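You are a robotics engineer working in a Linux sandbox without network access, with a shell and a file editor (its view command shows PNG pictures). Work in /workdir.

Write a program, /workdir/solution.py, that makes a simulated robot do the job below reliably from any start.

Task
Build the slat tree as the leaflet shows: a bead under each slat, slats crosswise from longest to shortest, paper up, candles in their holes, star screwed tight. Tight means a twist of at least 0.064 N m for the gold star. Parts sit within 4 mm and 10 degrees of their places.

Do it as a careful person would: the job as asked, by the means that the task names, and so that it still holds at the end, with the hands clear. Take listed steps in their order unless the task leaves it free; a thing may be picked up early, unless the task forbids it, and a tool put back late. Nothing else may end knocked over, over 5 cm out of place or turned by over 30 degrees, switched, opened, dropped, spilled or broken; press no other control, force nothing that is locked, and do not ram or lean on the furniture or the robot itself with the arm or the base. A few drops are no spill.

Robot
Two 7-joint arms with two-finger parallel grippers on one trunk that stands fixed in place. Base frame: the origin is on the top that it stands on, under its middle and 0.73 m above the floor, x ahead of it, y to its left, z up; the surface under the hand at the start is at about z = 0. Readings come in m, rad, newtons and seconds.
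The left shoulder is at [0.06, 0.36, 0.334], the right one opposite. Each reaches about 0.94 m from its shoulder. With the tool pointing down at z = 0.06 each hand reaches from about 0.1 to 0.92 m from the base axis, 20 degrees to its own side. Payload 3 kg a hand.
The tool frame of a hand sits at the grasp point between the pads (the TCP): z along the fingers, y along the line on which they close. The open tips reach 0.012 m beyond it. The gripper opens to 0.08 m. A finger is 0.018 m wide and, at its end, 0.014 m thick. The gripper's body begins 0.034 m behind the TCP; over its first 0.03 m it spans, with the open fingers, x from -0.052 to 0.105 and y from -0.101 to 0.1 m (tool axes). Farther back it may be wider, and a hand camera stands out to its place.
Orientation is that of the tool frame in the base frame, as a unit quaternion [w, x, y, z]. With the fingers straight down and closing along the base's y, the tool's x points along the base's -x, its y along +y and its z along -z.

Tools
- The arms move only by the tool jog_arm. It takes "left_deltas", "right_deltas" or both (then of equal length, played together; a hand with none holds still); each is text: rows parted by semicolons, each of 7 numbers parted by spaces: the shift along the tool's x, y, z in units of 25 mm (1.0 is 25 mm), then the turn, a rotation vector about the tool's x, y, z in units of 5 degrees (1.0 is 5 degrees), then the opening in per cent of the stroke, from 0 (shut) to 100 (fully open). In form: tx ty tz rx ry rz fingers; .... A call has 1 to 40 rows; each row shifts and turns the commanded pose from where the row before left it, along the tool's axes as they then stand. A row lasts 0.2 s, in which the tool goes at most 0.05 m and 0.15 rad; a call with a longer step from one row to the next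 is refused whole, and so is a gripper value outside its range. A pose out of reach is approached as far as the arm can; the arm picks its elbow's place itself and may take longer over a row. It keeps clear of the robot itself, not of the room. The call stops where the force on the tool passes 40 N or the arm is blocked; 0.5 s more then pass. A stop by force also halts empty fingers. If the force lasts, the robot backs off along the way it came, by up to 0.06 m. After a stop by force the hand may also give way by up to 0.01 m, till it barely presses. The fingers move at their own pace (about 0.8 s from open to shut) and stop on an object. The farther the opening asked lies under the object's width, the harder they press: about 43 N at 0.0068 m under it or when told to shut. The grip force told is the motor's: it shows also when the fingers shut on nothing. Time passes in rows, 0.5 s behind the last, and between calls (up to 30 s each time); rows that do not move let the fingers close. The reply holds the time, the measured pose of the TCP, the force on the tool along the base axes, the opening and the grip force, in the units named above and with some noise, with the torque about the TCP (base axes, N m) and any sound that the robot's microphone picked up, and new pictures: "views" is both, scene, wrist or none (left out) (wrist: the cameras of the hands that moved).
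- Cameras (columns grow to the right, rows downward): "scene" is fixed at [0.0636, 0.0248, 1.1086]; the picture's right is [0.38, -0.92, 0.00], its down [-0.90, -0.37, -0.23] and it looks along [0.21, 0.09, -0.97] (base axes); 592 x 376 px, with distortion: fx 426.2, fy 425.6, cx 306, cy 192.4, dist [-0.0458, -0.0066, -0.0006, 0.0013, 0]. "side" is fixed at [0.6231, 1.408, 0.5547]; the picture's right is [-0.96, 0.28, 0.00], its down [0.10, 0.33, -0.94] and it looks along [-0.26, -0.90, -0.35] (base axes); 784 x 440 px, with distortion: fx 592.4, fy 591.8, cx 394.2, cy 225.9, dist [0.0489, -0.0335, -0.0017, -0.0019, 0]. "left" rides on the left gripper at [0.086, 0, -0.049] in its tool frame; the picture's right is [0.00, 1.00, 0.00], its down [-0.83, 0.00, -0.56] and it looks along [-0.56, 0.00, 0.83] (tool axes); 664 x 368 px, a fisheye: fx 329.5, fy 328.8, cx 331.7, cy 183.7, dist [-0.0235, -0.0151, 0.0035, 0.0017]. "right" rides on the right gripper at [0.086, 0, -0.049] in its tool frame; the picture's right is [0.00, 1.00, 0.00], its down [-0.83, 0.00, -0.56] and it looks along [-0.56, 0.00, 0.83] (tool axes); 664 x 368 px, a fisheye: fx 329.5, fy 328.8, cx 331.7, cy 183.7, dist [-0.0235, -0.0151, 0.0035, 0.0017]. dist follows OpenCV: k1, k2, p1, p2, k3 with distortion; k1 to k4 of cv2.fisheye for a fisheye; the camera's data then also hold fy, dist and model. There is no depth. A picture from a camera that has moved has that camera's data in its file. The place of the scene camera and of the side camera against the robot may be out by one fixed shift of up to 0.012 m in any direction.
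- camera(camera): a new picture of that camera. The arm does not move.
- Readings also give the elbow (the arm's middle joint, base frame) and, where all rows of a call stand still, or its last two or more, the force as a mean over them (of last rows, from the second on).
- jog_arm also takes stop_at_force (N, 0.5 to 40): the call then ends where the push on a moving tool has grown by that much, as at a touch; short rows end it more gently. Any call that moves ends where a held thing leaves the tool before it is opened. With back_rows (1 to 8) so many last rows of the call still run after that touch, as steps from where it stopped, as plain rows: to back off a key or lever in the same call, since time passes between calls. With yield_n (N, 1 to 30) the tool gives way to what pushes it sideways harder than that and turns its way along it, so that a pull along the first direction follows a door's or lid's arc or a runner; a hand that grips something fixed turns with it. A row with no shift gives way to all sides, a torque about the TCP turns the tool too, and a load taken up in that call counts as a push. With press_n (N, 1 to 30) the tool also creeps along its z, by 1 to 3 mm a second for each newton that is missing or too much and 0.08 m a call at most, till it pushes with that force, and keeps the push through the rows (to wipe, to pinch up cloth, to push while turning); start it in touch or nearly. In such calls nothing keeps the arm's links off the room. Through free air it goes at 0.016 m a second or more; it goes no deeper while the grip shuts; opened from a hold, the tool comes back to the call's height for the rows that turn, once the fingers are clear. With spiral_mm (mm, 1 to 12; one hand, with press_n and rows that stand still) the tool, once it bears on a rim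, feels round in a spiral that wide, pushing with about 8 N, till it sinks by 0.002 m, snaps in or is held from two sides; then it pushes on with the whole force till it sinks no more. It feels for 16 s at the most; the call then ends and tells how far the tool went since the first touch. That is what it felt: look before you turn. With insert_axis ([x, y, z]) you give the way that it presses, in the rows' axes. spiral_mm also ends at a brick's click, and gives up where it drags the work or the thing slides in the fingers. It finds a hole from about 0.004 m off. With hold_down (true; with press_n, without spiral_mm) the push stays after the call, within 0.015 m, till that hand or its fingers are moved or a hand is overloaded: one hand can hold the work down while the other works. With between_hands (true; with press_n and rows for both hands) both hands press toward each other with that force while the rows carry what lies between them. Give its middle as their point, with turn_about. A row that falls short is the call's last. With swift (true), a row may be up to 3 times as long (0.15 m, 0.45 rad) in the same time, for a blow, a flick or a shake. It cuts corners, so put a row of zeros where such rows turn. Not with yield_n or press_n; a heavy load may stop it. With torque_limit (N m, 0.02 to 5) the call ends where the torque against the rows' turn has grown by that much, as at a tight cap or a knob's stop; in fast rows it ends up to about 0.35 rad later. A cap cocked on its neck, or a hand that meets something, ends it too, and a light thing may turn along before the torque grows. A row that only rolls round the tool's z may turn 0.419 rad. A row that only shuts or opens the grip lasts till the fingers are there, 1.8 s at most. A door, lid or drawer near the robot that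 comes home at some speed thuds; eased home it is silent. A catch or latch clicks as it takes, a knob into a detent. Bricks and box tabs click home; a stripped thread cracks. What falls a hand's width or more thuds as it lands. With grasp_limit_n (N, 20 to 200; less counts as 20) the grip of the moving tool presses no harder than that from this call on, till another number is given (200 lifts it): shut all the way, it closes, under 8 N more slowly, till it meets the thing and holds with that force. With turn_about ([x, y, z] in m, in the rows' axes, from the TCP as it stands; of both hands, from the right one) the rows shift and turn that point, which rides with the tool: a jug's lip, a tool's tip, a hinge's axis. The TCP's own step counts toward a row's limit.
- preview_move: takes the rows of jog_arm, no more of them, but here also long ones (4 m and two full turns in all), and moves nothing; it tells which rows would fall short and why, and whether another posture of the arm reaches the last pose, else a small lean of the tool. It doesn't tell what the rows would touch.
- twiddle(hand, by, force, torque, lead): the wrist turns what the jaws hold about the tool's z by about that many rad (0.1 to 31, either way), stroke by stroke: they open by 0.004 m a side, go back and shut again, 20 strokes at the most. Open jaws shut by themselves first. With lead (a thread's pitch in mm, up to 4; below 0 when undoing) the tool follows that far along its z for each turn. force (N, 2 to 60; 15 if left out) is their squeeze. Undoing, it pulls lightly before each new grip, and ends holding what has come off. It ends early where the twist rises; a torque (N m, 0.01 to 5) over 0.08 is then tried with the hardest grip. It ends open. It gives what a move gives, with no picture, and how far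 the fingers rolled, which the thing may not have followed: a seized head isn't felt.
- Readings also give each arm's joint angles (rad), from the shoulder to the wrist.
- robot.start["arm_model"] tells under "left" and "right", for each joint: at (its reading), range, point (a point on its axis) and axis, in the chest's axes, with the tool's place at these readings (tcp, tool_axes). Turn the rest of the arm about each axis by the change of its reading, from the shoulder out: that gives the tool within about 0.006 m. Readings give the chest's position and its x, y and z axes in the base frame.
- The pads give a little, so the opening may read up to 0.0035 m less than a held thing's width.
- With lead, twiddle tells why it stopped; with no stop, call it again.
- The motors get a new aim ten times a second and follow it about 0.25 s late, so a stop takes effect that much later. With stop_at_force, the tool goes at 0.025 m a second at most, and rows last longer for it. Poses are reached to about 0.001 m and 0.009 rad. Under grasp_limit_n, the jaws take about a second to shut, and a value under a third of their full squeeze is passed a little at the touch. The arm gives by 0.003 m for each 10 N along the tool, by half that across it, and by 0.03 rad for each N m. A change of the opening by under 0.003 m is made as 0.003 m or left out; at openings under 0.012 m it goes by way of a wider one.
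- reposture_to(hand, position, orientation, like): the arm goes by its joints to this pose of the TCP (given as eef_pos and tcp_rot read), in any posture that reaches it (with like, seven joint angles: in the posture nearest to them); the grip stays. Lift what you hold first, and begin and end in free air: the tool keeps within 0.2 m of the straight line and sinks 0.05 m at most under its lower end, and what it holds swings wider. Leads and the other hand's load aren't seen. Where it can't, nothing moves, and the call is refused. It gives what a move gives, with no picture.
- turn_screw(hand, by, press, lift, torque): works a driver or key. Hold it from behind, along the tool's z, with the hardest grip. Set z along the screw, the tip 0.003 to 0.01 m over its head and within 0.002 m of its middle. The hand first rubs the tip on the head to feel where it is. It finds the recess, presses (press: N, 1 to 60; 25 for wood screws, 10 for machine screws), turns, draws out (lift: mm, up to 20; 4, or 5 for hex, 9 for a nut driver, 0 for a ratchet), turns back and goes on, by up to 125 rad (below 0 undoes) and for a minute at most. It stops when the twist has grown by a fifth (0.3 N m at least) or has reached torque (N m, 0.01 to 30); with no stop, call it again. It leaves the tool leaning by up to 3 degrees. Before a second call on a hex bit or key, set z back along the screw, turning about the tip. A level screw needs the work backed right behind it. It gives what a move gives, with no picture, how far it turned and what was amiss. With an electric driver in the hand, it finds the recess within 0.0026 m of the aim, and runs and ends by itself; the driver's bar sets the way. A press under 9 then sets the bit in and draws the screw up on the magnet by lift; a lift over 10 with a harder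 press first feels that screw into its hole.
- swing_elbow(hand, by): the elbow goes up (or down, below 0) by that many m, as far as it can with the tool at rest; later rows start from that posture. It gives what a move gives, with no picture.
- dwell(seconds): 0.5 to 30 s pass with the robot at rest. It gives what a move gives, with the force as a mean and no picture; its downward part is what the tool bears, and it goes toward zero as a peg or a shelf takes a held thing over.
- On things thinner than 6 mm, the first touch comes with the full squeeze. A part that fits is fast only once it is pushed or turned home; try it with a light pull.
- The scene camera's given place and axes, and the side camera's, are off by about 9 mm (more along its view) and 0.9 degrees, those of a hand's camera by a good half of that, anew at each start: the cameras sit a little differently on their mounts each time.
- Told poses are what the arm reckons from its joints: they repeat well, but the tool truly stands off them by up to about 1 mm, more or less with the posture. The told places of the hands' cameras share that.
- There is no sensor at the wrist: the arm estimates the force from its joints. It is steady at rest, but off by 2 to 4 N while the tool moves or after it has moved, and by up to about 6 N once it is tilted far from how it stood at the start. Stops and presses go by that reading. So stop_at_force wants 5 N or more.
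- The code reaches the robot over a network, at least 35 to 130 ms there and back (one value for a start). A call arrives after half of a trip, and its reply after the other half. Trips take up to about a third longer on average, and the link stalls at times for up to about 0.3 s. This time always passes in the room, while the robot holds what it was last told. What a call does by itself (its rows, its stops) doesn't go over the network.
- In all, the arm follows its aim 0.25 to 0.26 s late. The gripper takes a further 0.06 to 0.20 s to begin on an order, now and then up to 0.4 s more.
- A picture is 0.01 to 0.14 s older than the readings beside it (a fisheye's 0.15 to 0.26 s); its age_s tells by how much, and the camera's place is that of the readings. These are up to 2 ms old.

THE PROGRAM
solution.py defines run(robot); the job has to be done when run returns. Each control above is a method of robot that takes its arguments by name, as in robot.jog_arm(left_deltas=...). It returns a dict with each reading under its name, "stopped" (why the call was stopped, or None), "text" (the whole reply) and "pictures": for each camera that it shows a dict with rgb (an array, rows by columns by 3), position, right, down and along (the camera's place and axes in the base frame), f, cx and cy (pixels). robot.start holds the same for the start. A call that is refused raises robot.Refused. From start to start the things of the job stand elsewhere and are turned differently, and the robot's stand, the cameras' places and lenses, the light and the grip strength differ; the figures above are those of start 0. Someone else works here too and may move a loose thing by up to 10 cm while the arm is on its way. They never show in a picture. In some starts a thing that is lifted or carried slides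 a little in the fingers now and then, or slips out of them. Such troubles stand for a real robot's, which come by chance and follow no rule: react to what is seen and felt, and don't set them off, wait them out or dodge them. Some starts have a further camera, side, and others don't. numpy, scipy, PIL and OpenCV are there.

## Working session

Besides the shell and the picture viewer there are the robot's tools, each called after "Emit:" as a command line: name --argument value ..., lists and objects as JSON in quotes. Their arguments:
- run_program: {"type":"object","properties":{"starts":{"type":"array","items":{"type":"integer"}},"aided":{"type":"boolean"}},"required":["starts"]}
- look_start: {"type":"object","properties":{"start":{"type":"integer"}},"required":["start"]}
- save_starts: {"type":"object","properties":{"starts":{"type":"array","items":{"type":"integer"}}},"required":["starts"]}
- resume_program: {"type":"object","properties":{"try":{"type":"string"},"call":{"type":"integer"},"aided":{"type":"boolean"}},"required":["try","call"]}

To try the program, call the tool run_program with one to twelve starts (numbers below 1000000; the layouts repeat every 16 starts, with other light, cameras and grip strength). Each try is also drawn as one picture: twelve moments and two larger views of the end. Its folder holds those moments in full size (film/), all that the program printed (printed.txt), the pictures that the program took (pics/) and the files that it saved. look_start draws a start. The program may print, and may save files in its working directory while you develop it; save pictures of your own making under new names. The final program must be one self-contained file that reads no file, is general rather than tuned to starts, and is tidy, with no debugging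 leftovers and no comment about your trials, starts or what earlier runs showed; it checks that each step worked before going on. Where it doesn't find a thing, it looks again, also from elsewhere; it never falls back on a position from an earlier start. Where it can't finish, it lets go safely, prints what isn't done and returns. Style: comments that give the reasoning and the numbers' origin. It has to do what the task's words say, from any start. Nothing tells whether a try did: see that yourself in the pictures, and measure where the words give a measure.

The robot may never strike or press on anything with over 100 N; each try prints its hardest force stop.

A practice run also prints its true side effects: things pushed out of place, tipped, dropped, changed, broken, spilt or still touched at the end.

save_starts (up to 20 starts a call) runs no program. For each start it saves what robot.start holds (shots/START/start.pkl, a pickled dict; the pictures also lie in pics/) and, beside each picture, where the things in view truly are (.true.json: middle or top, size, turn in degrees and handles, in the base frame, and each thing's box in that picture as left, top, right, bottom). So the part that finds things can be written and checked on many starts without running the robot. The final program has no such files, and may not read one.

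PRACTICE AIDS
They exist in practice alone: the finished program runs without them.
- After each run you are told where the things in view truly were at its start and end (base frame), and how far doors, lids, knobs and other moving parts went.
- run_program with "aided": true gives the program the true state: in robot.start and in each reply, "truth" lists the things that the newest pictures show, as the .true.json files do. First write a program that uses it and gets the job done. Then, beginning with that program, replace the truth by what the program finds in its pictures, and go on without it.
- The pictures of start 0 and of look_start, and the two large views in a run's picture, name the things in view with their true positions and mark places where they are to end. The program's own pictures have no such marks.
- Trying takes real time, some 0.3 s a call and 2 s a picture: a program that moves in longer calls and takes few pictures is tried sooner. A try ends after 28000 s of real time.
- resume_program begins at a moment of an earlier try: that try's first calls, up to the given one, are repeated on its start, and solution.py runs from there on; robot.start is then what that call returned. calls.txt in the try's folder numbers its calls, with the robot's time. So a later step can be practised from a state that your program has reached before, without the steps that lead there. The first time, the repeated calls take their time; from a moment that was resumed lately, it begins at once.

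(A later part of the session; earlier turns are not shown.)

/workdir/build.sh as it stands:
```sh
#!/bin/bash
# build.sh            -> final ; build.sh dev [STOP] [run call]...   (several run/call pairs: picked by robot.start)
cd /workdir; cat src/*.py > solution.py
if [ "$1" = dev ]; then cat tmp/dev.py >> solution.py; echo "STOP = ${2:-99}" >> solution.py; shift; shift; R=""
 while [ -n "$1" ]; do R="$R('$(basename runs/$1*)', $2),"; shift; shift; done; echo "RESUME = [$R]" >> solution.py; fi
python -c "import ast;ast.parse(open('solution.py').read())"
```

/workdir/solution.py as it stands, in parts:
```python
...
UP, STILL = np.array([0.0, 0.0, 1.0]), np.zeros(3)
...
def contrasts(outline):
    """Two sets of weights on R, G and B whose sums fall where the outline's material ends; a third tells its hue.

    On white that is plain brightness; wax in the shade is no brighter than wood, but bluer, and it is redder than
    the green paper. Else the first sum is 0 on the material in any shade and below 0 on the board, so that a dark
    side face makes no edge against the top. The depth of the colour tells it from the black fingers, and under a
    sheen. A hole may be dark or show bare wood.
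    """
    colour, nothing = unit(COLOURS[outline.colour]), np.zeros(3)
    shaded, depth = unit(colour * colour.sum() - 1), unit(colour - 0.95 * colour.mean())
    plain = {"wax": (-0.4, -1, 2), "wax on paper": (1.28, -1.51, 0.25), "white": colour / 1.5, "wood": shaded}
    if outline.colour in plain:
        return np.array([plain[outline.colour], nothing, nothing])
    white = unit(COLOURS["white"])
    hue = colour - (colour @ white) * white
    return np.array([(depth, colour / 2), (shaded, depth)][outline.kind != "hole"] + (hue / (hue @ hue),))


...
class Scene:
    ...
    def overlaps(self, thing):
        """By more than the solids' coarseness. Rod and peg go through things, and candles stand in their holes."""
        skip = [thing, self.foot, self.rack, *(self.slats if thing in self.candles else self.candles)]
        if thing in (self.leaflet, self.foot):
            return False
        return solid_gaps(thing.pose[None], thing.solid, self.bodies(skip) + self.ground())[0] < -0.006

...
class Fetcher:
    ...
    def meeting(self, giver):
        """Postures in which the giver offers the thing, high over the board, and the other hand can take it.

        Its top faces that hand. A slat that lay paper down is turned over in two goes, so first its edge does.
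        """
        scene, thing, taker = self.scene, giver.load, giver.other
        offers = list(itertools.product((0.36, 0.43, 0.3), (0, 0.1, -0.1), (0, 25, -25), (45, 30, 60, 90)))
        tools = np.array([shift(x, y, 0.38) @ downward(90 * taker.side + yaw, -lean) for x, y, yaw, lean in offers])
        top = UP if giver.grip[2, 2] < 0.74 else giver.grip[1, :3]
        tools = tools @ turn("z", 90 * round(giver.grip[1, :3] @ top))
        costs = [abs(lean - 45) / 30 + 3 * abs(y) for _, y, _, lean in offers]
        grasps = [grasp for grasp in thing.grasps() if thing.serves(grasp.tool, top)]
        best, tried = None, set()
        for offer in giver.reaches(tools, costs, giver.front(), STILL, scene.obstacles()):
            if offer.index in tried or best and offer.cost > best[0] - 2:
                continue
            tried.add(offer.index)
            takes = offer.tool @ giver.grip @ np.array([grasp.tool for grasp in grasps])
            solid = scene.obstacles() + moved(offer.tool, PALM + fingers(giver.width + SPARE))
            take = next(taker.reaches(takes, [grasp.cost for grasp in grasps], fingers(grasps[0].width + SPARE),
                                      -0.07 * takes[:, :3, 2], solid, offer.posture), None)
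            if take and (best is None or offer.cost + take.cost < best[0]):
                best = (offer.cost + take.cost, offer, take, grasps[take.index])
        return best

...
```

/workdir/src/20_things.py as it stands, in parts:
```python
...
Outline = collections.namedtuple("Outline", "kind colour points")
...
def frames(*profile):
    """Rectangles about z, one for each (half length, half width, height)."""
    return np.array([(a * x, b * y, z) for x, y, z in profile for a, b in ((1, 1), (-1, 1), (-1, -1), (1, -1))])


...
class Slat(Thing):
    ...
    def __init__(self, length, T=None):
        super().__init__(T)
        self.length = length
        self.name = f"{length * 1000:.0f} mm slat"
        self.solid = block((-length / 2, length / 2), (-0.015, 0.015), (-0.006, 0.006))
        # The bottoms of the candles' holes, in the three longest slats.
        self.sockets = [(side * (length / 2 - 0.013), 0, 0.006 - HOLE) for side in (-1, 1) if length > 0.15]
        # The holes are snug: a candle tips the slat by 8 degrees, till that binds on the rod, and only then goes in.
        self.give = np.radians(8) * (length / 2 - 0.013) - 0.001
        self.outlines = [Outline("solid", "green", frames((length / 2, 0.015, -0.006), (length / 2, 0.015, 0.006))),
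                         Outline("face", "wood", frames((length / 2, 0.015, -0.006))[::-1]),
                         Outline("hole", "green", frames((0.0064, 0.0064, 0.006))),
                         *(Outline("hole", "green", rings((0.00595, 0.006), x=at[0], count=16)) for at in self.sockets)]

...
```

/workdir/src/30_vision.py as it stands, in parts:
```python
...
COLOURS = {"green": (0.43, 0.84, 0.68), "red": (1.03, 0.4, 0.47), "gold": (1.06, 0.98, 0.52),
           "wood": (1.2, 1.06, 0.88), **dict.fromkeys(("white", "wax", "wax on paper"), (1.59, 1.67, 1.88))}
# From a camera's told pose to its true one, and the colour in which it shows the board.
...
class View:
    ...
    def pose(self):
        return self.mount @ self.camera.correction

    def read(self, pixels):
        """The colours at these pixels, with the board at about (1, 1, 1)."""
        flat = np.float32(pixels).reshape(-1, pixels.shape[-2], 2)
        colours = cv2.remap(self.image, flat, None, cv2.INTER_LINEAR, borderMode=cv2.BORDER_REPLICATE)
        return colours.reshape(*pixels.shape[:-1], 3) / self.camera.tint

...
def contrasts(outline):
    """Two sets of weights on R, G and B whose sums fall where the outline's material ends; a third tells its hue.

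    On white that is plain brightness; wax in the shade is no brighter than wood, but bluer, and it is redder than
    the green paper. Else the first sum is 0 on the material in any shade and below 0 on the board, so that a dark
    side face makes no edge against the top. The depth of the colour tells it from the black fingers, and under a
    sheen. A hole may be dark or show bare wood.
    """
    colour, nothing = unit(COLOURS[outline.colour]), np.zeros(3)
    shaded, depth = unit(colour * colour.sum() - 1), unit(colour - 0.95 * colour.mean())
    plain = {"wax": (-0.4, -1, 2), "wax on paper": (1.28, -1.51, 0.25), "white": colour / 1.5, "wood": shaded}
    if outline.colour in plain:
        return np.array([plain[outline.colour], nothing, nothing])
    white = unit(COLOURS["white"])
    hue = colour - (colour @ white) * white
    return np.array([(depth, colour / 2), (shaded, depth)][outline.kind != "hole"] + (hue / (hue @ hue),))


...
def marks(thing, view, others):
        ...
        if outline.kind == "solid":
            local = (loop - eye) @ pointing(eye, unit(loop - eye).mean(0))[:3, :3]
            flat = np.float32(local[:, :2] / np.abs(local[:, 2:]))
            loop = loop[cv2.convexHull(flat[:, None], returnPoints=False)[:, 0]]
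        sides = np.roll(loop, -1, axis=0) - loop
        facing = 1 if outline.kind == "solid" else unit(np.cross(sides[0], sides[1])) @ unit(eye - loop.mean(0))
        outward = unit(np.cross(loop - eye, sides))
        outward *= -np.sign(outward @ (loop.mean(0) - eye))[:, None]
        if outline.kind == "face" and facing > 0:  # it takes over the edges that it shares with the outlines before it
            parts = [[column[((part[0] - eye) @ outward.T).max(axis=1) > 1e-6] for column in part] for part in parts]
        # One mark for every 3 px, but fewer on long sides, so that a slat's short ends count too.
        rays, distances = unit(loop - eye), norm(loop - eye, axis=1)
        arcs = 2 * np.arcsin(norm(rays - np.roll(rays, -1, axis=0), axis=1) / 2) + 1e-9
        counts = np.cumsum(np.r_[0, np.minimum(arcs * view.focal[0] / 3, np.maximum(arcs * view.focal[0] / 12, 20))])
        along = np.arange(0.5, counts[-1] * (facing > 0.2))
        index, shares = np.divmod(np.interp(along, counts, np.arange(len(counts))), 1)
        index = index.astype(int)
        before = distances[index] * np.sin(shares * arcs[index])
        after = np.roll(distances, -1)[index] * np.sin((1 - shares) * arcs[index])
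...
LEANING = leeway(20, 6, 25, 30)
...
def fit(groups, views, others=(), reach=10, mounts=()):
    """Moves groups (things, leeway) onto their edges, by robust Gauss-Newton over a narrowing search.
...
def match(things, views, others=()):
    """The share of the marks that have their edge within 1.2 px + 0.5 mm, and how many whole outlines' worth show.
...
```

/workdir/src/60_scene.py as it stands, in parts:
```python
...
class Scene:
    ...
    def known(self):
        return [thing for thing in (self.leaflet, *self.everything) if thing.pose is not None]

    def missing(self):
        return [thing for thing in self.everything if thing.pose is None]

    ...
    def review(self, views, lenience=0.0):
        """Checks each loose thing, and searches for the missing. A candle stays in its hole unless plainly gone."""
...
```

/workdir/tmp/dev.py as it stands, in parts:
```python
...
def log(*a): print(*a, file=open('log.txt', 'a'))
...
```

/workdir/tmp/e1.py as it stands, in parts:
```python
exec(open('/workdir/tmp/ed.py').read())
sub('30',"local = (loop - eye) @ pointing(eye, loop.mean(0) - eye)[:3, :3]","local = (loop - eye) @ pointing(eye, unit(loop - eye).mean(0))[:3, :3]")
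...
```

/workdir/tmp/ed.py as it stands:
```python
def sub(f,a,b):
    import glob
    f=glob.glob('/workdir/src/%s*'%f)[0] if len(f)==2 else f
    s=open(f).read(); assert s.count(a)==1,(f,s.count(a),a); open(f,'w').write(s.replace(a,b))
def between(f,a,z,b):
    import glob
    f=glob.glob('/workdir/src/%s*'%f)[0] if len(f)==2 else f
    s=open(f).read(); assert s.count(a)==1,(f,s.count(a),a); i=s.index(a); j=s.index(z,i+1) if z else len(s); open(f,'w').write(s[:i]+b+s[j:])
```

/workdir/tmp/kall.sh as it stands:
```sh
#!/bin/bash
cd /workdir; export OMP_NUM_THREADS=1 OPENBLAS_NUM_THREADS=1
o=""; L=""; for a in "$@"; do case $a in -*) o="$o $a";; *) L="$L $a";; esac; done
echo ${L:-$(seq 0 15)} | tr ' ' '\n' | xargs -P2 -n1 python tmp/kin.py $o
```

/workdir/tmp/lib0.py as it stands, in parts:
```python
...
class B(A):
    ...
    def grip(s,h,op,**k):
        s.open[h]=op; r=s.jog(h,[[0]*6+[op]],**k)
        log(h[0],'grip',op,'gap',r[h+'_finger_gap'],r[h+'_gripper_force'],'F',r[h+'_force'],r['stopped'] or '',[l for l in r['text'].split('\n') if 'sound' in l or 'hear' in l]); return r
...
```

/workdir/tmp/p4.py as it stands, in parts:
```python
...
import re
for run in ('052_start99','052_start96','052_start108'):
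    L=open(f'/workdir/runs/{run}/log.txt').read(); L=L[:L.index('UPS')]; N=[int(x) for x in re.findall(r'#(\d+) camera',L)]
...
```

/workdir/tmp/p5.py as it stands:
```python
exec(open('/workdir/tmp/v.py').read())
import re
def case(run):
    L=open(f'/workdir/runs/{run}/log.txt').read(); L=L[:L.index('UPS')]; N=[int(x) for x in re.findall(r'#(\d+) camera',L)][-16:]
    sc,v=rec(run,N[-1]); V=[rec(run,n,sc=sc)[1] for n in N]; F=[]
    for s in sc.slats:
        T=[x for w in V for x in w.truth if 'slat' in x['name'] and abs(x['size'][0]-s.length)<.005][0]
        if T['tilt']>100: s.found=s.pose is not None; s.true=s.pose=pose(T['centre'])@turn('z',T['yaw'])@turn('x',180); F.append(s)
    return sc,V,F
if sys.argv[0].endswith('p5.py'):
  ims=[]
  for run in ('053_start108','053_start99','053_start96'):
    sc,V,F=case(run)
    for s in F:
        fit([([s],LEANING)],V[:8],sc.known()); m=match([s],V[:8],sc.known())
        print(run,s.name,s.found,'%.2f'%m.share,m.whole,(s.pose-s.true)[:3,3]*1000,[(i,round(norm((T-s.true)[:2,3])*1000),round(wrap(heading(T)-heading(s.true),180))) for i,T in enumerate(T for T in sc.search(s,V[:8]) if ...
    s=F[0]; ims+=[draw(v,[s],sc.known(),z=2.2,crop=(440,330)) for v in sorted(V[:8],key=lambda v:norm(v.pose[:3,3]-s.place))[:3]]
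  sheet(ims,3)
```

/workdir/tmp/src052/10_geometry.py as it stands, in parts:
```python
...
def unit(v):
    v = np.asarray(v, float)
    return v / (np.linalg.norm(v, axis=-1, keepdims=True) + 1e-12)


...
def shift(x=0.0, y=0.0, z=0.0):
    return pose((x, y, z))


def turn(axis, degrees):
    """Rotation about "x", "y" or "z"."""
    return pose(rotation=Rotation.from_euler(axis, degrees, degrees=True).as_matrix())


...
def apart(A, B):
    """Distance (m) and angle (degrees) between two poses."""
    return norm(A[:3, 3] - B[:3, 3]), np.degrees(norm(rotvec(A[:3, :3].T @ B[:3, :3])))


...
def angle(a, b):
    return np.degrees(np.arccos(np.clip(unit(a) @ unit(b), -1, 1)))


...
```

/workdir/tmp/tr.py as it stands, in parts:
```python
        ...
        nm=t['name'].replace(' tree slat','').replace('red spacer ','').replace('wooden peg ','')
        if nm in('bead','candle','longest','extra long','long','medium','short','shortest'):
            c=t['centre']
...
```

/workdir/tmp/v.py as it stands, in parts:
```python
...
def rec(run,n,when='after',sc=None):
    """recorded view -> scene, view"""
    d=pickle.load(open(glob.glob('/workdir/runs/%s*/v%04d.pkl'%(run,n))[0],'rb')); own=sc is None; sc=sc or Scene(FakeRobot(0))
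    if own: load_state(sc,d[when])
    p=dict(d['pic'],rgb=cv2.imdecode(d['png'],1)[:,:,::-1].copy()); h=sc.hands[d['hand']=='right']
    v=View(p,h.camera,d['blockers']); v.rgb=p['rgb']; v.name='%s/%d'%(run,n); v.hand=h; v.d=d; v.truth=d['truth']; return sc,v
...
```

View /workdir/tmp/a.png

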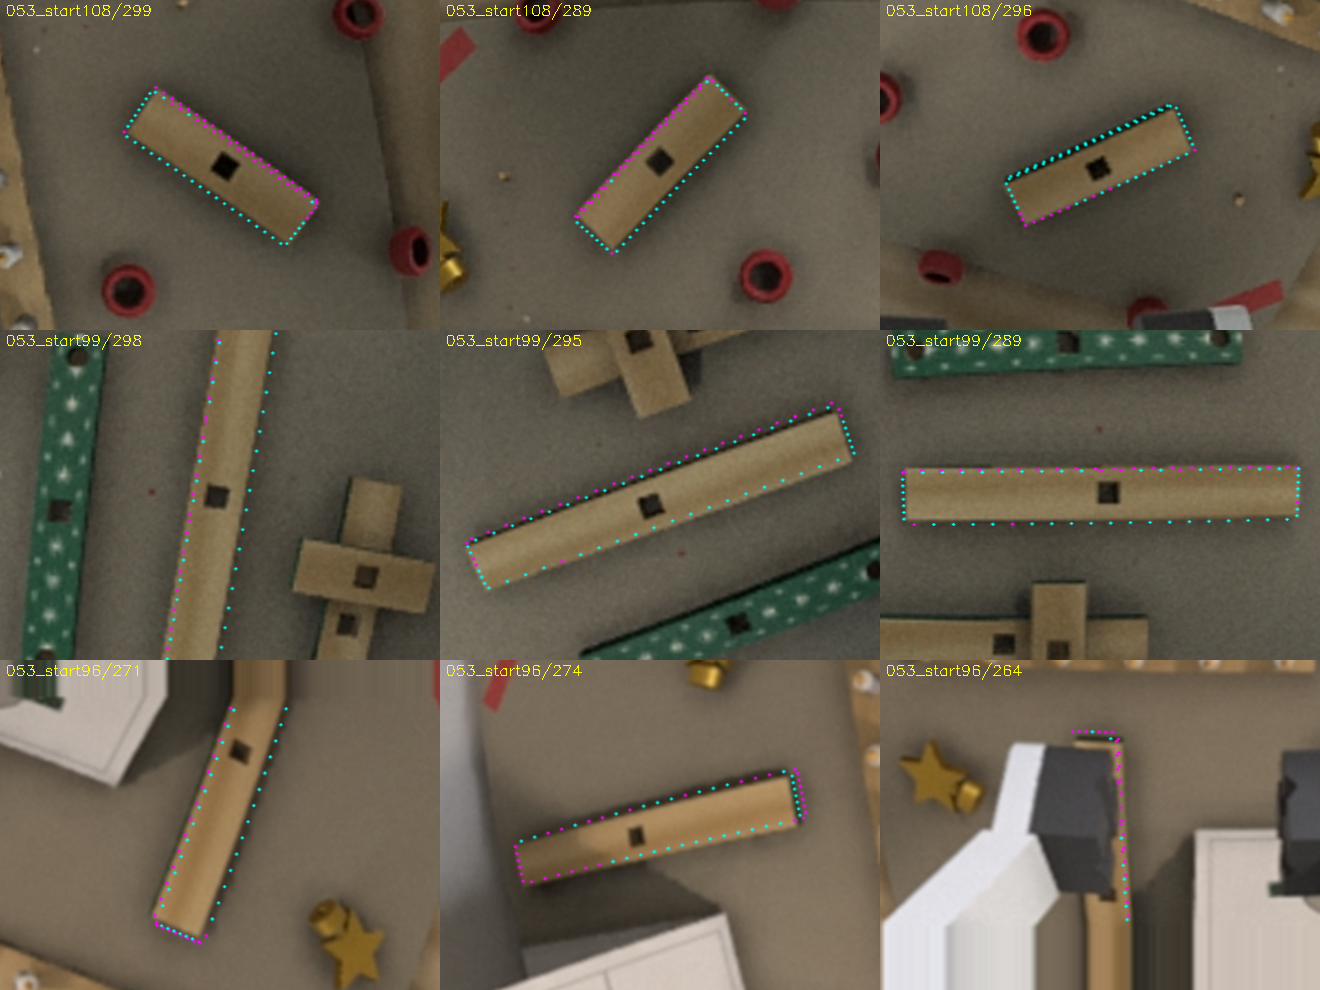

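```bash
cd /workdir && python - <<'E'
exec(open('tmp/ed.py').read())
sub('20','''                         Outline("face", "wood", frames((length / 2, 0.015, -0.006))[::-1]),
''','''                         Outline("face", "bare", frames((length / 2, 0.015, -0.006))[::-1]),
                         Outline("hole", "bare", frames((0.0064, 0.0064, -0.006))[::-1]),
''')
sub('30','''           "wood": (1.2, 1.06, 0.88), **dict''','''           **dict.fromkeys(("wood", "bare"), (1.2, 1.06, 0.88)),
           **dict''')
sub('30','[outline.kind != "hole"] +','[outline.kind == "solid"] +')
E
cat > tmp/p6.py <<'E'
exec(open('/workdir/tmp/p5.py').read())
C=[case(r) for r in ('053_start108','053_start99','053_start96')]
E=[]
for run in ('052_start99','052_start96','052_start108'):
    L=open(f'/workdir/runs/{run}/log.txt').read(); L=L[:L.index('UPS')]; N=[int(x) for x in re.findall(r'#(\d+) camera',L)]
    N=N[-16:] if '108' not in run else N[-8:]
    sc,v=rec(run,N[-1]); V=[rec(run,n,sc=sc)[1] for n in N]; s=sc.slats[1]
    T=[x for w in V for x in w.truth if 'extra long' in x['name']][0]
    def sh(r): s.pose=pose(T['centre'])@turn('z',T['yaw'])@turn('x',r); return match([s],V,sc.known()).share
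    sh(max((90,-90),key=sh)); s.true=s.pose; C.append((sc,V,[s]))
c0=contrasts
colour=unit(COLOURS['bare']); shaded, depth = unit(colour * colour.sum() - 1), unit(colour - 0.95 * colour.mean()); Z=np.zeros(3)
print(shaded,depth)
for name,w in (('generic',None),('bright',[colour/2,Z,Z]),('warm',[[.9,.2,-.7],Z,Z]),('depth',[depth,Z,Z])):
    contrasts=lambda o:np.array(w) if w and o.colour=='bare' else c0(o)
    out=[]
    for sc,V,F in C:
        for s in F:
            s.pose=shift(.002,.002)@s.true; fit([([s],LEANING)],V[:8],sc.known()); out.append('%.2f/%.1f'%(match([s],V[:8],sc.known()).share,1000*apart(s.pose,s.true)[0]))
    print(name,*out)
E
python tmp/p6.py
```

```text
[ 0.6  -0.01 -0.8 ] [ 0.84  0.27 -0.47]
generic 0.86/1.9 0.87/1.1 0.68/0.8 0.77/0.9 0.67/1.5 0.76/1.7 0.69/1.4 0.70/1.4 0.82/2.7 0.76/1.4 0.70/2.5 0.96/1.6
bright 0.86/2.0 0.86/1.1 0.68/0.8 0.78/0.9 0.68/1.6 0.75/1.7 0.68/1.3 0.69/1.4 0.82/2.7 0.59/1.0 0.70/2.5 0.96/1.6
warm 0.86/1.9 0.87/1.1 0.68/0.9 0.76/0.9 0.67/1.5 0.76/1.7 0.69/1.5 0.70/1.4 0.82/2.7 0.73/1.4 0.70/2.5 0.96/1.6
depth 0.86/1.9 0.87/1.1 0.68/0.8 0.77/0.9 0.67/1.5 0.76/1.7 0.69/1.4 0.70/1.4 0.82/2.8 0.76/1.3 0.70/2.5 0.96/1.6
```

```bash
cd /workdir && python - <<'E'
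exec(open('tmp/ed.py').read())
sub('30','''        if outline.kind == "face" and facing > 0:  # it takes over the edges that it shares with the outlines before it
            parts = [[column[((part[0] - eye) @ outward.T).max(axis=1) > 1e-6] for column in part] for part in parts]
''','''        if outline.kind == "face" and facing > 0:  # earlier outlines don't show on it, nor within 4 mm of its rim
            parts = [[column[((part[0] - eye) @ outward.T).max(axis=1) > 0.004] for column in part] for part in parts]
''')
E
sed -i "s/for name,w in (('generic',None),.*/for name,w in (('generic',None),):/" tmp/p6.py
cat >> tmp/p6.py <<'E'
for sc,V,F in C:
    for s in F: s.pose=None
    t=time.time(); sc.review(V[:8]); print([x.name for x in sc.missing()],'%.0f'%(time.time()-t),end=' ')
    if sc.missing(): sc.review(V,.08)
    print([(s.name,s.pose is not None and ('%.1f'%(1000*apart(s.pose,s.true)[0]),'%.0f'%angle(s.pose[:3,2],s.true[:3,2]))) for s in F],'%.0f'%(time.time()-t))
E
python tmp/p6.py
```

```text
[ 0.6  -0.01 -0.8 ] [ 0.84  0.27 -0.47]
generic 0.98/1.9 0.98/1.0 0.91/0.8 0.90/1.0 0.95/1.5 0.87/1.7 0.80/1.4 0.78/1.4 0.93/2.6 0.77/1.6 0.70/2.5 0.96/1.6
[] 26 [('110 mm slat', ('1.9', '0')), ('80 mm slat', ('1.1', '0'))] 26
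['80 mm slat'] 47 [('230 mm slat', ('0.3', '0')), ('170 mm slat', ('0.5', '0')), ('80 mm slat', False)] 77
[] 52 [('230 mm slat', ('1.6', '0')), ('170 mm slat', ('1.4', '0')), ('110 mm slat', ('1.1', '0')), ('80 mm slat', ('0.6', '0'))] 52
[] 20 [('200 mm slat', ('0.5', '0'))] 20
['200 mm slat'] 19 [('200 mm slat', ('2.1', '0'))] 54
[] 13 [('200 mm slat', ('0.4', '0'))] 13
```

```bash
cd /workdir && python - <<'E'
exec(open('tmp/ed.py').read())
sub('60','skip = [thing, self.foot, self.rack, *(self.slats if thing in self.candles else self.candles)]','skip = [thing, self.foot, *((self.rack, *self.slats) if thing in self.candles else self.candles)]')
E
awk 'length>120' src/*.py; ./build.sh dev 12 053_start96 303; tail -2 solution.py
```

```text
STOP = 12
RESUME = [('053_start96', 303),]
```

Emit:
resume_program --try "053_start96" --call 303 --aided true

```text
start 96: the program ran to its end; ended at 1725 s after 410 calls; force stops 0; side effects: none; picture: runs/054_start96/film.png
truly, at the start (base frame, m): red spacer bead middle [0.317, 0.059, 0.017], turned -56.0 degrees; longest tree slat middle [0.374, 0.5, 0.015], turned -90.0 degrees; red spacer bead middle [0.173, 0.044, 0.012], turned 54.0 degrees; extra long tree slat middle [0.173, 0.491, 0.013], turned 82.0 degrees; red spacer bead middle [0.389, 0.136, 0.017], turned 84.0 degrees; long tree slat middle [0.439, 0.49, 0.015], turned -90.0 degrees; red spacer bead middle [0.175, 0.149, 0.013], turned -88.0 degrees; medium tree slat middle [0.322, 0.551, 0.015], turned -97.0 degrees; red spacer bead middle [0.25, -0.069, 0.017], turned -70.0 degrees; short tree slat middle [0.265, -0.199, 0.015], turned 127.0 degrees; red spacer bead middle [0.48, 0.111, 0.017], turned -25.0 degrees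; shortest tree slat middle [0.53, 0.531, 0.015], turned 132.0 degrees; wooden peg candle middle [0.404, 0.07, 0.034], turned -90.0 degrees; wooden peg candle middle [0.404, 0.028, 0.034], turned -90.0 degrees; wooden peg candle middle [0.404, -0.014, 0.034], turned -90.0 degrees; wooden peg candle middle [0.404, -0.056, 0.034], turned -90.0 degrees
truly, at the end (base frame, m): red spacer bead middle [0.359, 0.231, 0.106], turned -89.0 degrees; longest tree slat middle [0.359, 0.23, 0.066], turned -90.0 degrees; red spacer bead middle [0.359, 0.23, 0.16], turned -23.0 degrees; extra long tree slat middle [0.359, 0.23, 0.093], turned 0.0 degrees; red spacer bead middle [0.359, 0.23, 0.052], turned 79.0 degrees; long tree slat middle [0.359, 0.23, 0.119], turned -90.0 degrees; red spacer bead middle [0.359, 0.23, 0.133], turned -179.0 degrees; medium tree slat middle [0.359, 0.23, 0.146], turned -179.0 degrees; red spacer bead middle [0.359, 0.23, 0.187], turned -65.0 degrees; short tree slat middle [0.359, 0.23, 0.173], turned 89.0 degrees; red spacer bead middle [0.359, 0.23, 0.079], turned 10.0 degrees; shortest tree slat middle [0.359, 0.23, 0.2], turned 0.0 degrees; wooden peg candle middle [0.404, 0.07, 0.034], turned -90.0 degrees; wooden peg candle middle [0.404, 0.028, 0.034], turned -90.0 degrees; wooden peg candle middle [0.404, -0.014, 0.034], turned -90.0 degrees; wooden peg candle middle [0.404, -0.056, 0.034], turned -90.0 degrees
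Looking again: no 230 mm slat is to be seen
```

```bash
cd /workdir; grep -E "TROUBLE|hand_over|lay_aside|STEP|REFUSED|STOP " runs/054_start96/log.txt | cut -c1-90 | uniq -c | tr '\n' '|' | sed 's/  */ /g'; echo; grep -E "fit .* slat" runs/054_start96/log.txt | grep True | cut -c1-150 | sed -n '7,34p'
```

```text
 1 STEP 0 0 call 303 t=781 real 701 cpu 1| 1 STEP 1 0 call 324 t=816 real 736 cpu 4| 1 TROUBLE no 230 mm slat is to be seen| 1 STEP 1 0 call 353 t=888 real 865 cpu 84| 2 == hand_over| 1 STEP 2 0 call 409 t=1072 real 1102 cpu 142| 1 STEP 3 0 call 428 t=1103 real 1136 cpu 144| 1 STEP 4 0 call 448 t=1143 real 1176 cpu 151| 1 STEP 5 0 call 469 t=1182 real 1214 cpu 153| 2 == hand_over| 1 STEP 6 0 call 519 t=1309 real 1396 cpu 188| 1 STEP 7 0 call 542 t=1356 real 1440 cpu 194| 1 STEP 8 0 call 562 t=1396 real 1485 cpu 199| 1 STEP 9 0 call 586 t=1440 real 1529 cpu 203| 2 == hand_over| 1 STEP 10 0 call 640 t=1565 real 1695 cpu 231| 1 STEP 11 0 call 661 t=1604 real 1733 cpu 234| 2 == hand_over| 1 STEP 12 0 call 713 t=1724 real 1885 cpu 261|
     fit 230 mm slat True 0.98/0.66 [580.7 -41.4  14.8] h-0.0 ERR [ 0.7 -1.4 -0.2] tilt 180/180 yaw -0.0
     fit 230 mm slat True 0.67/1.08 0.13/1.08 0.13/1.13 0.10/1.06 0.01/1.06 0.67/1.08 0.67/1.08 0.40/1.19..15 [368.6 -23.3 374.4] h-155.2 ERR [ 1.6  0
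     fit 230 mm slat True 0.95/0.50 [368.2 -23.6 374.3] h-155.2 ERR [ 1.2  0.4 -0.7] tilt 138/135 yaw -0.2
     fit 230 mm slat True 0.90/0.90 [373.9 -31.3 374.7] h24.6 ERR [ 2.9  1.7 -0.3] tilt 45/45 yaw -0.4
     fit 230 mm slat True 0.82/0.52 [373.9 -31.3 374.6] h24.5 ERR [ 2.9  1.7 -0.4] tilt 45/45 yaw -0.5
     fit 230 mm slat True 0.93/0.34 [316.4 228.9 240.6] h89.4 ERR [1.4 0.9 0.6] tilt 0/0 yaw 0.4
     fit 230 mm slat True 0.85/0.46 [360.6 229.1  65.5] h89.9 ERR [ 1.6 -0.9 -0.5] tilt 0/0 yaw -0.1
     fit 200 mm slat True 0.93/0.70 [173.5 492.9  12.6] h81.8 ERR [ 0.5  1.9 -0.4] tilt 13/13 yaw -0.2
     fit 200 mm slat True 0.90/0.37 [360.5 185.6 239.1] h0.0 ERR [ 1.5 -0.4  1.1] tilt 1/1 yaw 0.0
     fit 200 mm slat True 0.94/0.71 [360.  229.9  93.2] h0.1 ERR [ 1.  -0.1  0.2] tilt 0/0 yaw 0.1
     fit 170 mm slat True 0.98/0.70 [430.7 527.6  15.2] h90.7 ERR [ 0.7 -0.4  0.2] tilt 180/180 yaw -0.3
     fit 170 mm slat True 0.88/1.13 [411.5  17.7 374.3] h-155.8 ERR [0.5 0.7 0.3] tilt 136/135 yaw -0.8
     fit 170 mm slat True 0.96/0.52 [412.4  17.8 373.8] h-155.5 ERR [ 1.4  0.8 -0.2] tilt 136/135 yaw -0.5
     fit 170 mm slat True 0.96/1.13 [432.8  71.7 376.3] h-24.8 ERR [0.8 0.7 0.3] tilt 44/45 yaw 0.2
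     fit 170 mm slat True 0.95/0.62 [432.6  72.7 376.9] h-25.0 ERR [0.6 1.7 0.9] tilt 44/45 yaw -0.0
     fit 170 mm slat True 0.97/0.53 [404.9 230.6 237.9] h-89.5 ERR [0.9 0.6 0.9] tilt 2/1 yaw 0.5
     fit 170 mm slat True 0.94/0.22 [359.5 229.8 119.4] h-90.4 ERR [ 0.5 -0.2 -0.6] tilt 0/0 yaw -0.4
     fit 140 mm slat True 0.98/0.82 [322.9 550.6  15.9] h82.8 ERR [ 0.9 -0.4  0.9] tilt 1/0 yaw -0.2
     fit 140 mm slat True 0.93/0.76 [361.  186.7 238.9] h-0.2 ERR [ 0.  -0.3  0.9] tilt 1/0 yaw -0.2
     fit 140 mm slat True 0.87/0.31 [359.  229.9 146.9] h0.9 ERR [ 0.  -0.1  0.9] tilt 0/0 yaw -0.1
     fit 110 mm slat True 0.98/0.76 [251.4  49.5  14.8] h89.0 ERR [ 0.4  0.5 -0.2] tilt 180/180 yaw -0.0
     fit 110 mm slat True 0.80/1.50 0.20/1.50 0.80/1.50 0.14/1.51 0.02/0.75 0.80/1.50 0.80/1.50 0.49/1.56..15 [405.   15.5 374.7] h25.2 ERR [-0.   1.5
     fit 110 mm slat True 0.84/0.72 [405.7  15.5 374.8] h25.3 ERR [ 0.7  1.5 -0.2] tilt 137/135 yaw 0.3
     fit 110 mm slat True 0.86/1.59 [408.4  94.8 365.2] h165.9 ERR [ 1.4 -0.2  0.2] tilt 44/45 yaw -0.1
     fit 110 mm slat True 0.86/0.87 [408.4  95.  365.4] h165.8 ERR [ 1.4 -0.   0.4] tilt 45/45 yaw -0.2
     fit 110 mm slat True 0.94/0.66 [405.7 230.2 238.4] h90.2 ERR [0.7 0.2 0.4] tilt 0/1 yaw 0.2
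     fit 110 mm slat True 0.93/0.22 [359.3 229.8 173.3] h89.1 ERR [ 0.3 -0.2  0.3] tilt 0/0 yaw 0.1
     fit 80 mm slat True 0.98/1.00 [548.4 559.3  14.9] h89.9 ERR [ 0.4  0.3 -0.1] tilt 179/180 yaw -0.1
```

View /workdir/runs/054_start96/film.png

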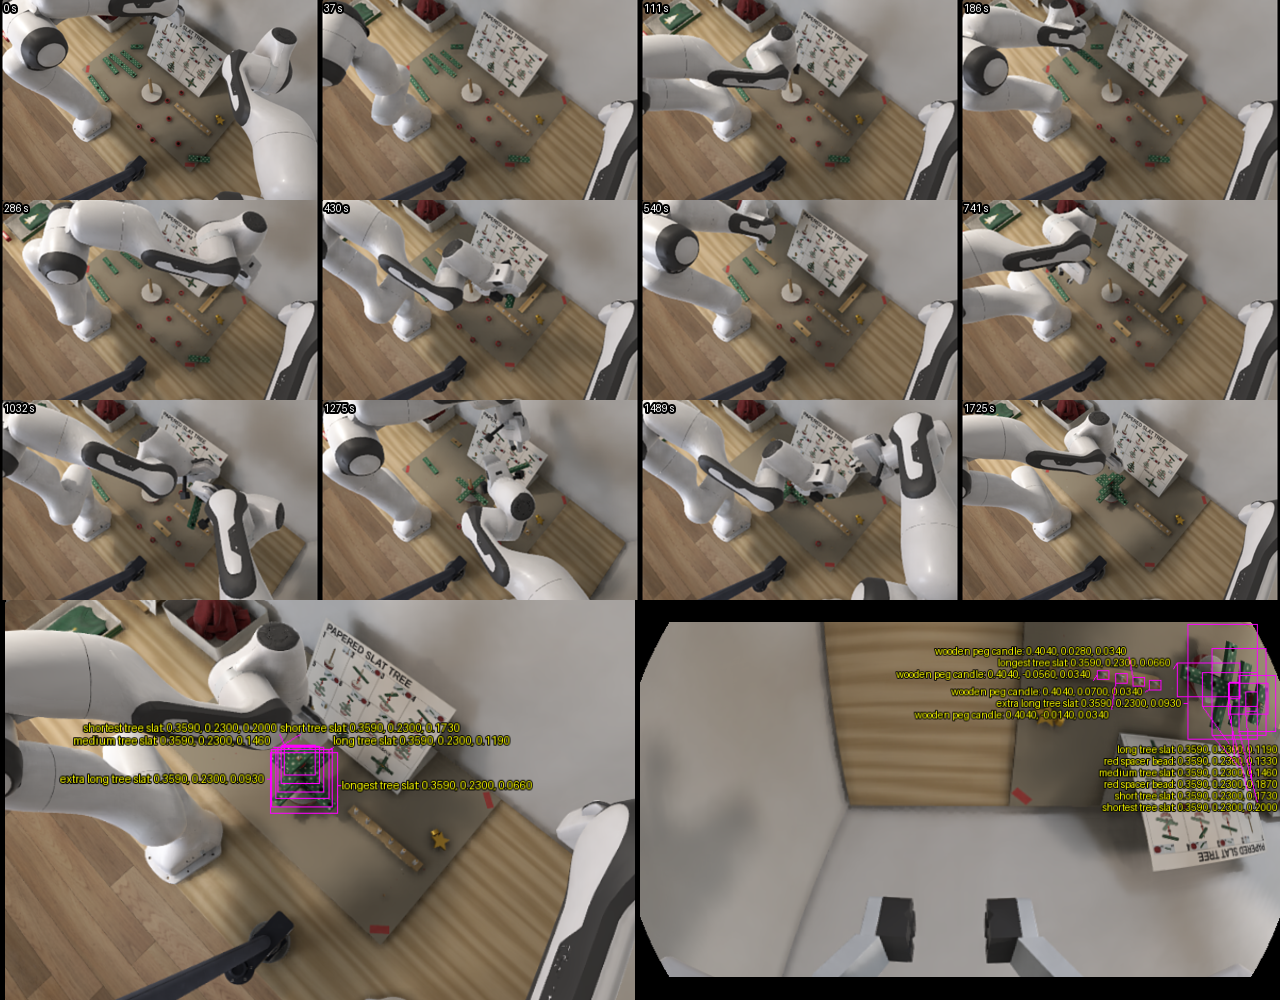

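```bash
cd /workdir && python - <<'E'
exec(open('tmp/ed.py').read())
sub('70','top = UP if giver.grip[2, 2] < 0.74 else giver.grip[1, :3]','top = giver.grip[1, :3] if thing in scene.slats and giver.grip[2, 2] > 0.5 else UP')
sub('30','''    sheen. A hole may be dark or show bare wood.
''','''    sheen. A hole may be dark or show wood, and a slat's bare back is brighter than all that lies around it.
''')
E
awk 'length>120' src/*.py; timeout 560 tmp/kall.sh 0 6 | cut -c1-900; ./build.sh; rm -rf tmp/src055; cp -r src tmp/src055; python -m pyflakes solution.py 2>/dev/null; grep -nE "open\(|pickle|truth|print\(" solution.py; wc -l solution.py
```

```text
0 t=800 cpu=69 == hand_over star
6 t=863 cpu=167 take 200 mm slat l lean 37 cost 5.7|== swivel 30 at 12/0 [0. 0. 0.]|HIT jog right [ 24.9 79.22 3. -10. ] [0.31 0.23 0.21]|== swivel -60 at 12/3 [0. 0. 0.]|HIT jog right [ 24.9 58.88 3. -10. ] [0.31 0.23 0.21]|== swivel 90 at 12/4 [0. 0. 0.]|HIT jog right [ 24.9 58.88 3. -10. ] [0.31 0.23 0.21]|== swivel -60 at 12/6 [ 0. -0. -0.]|HIT jog right [ 24.9 82.74 3. -10. ] [0.31 0.23 0.21]|== hand_over star
2270:            print(f"Looking again: {trouble}")
2277:    print("Not done: " + "; ".join(job.undone()) if job.undone() else "The tree is built.")
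2277 solution.py
```

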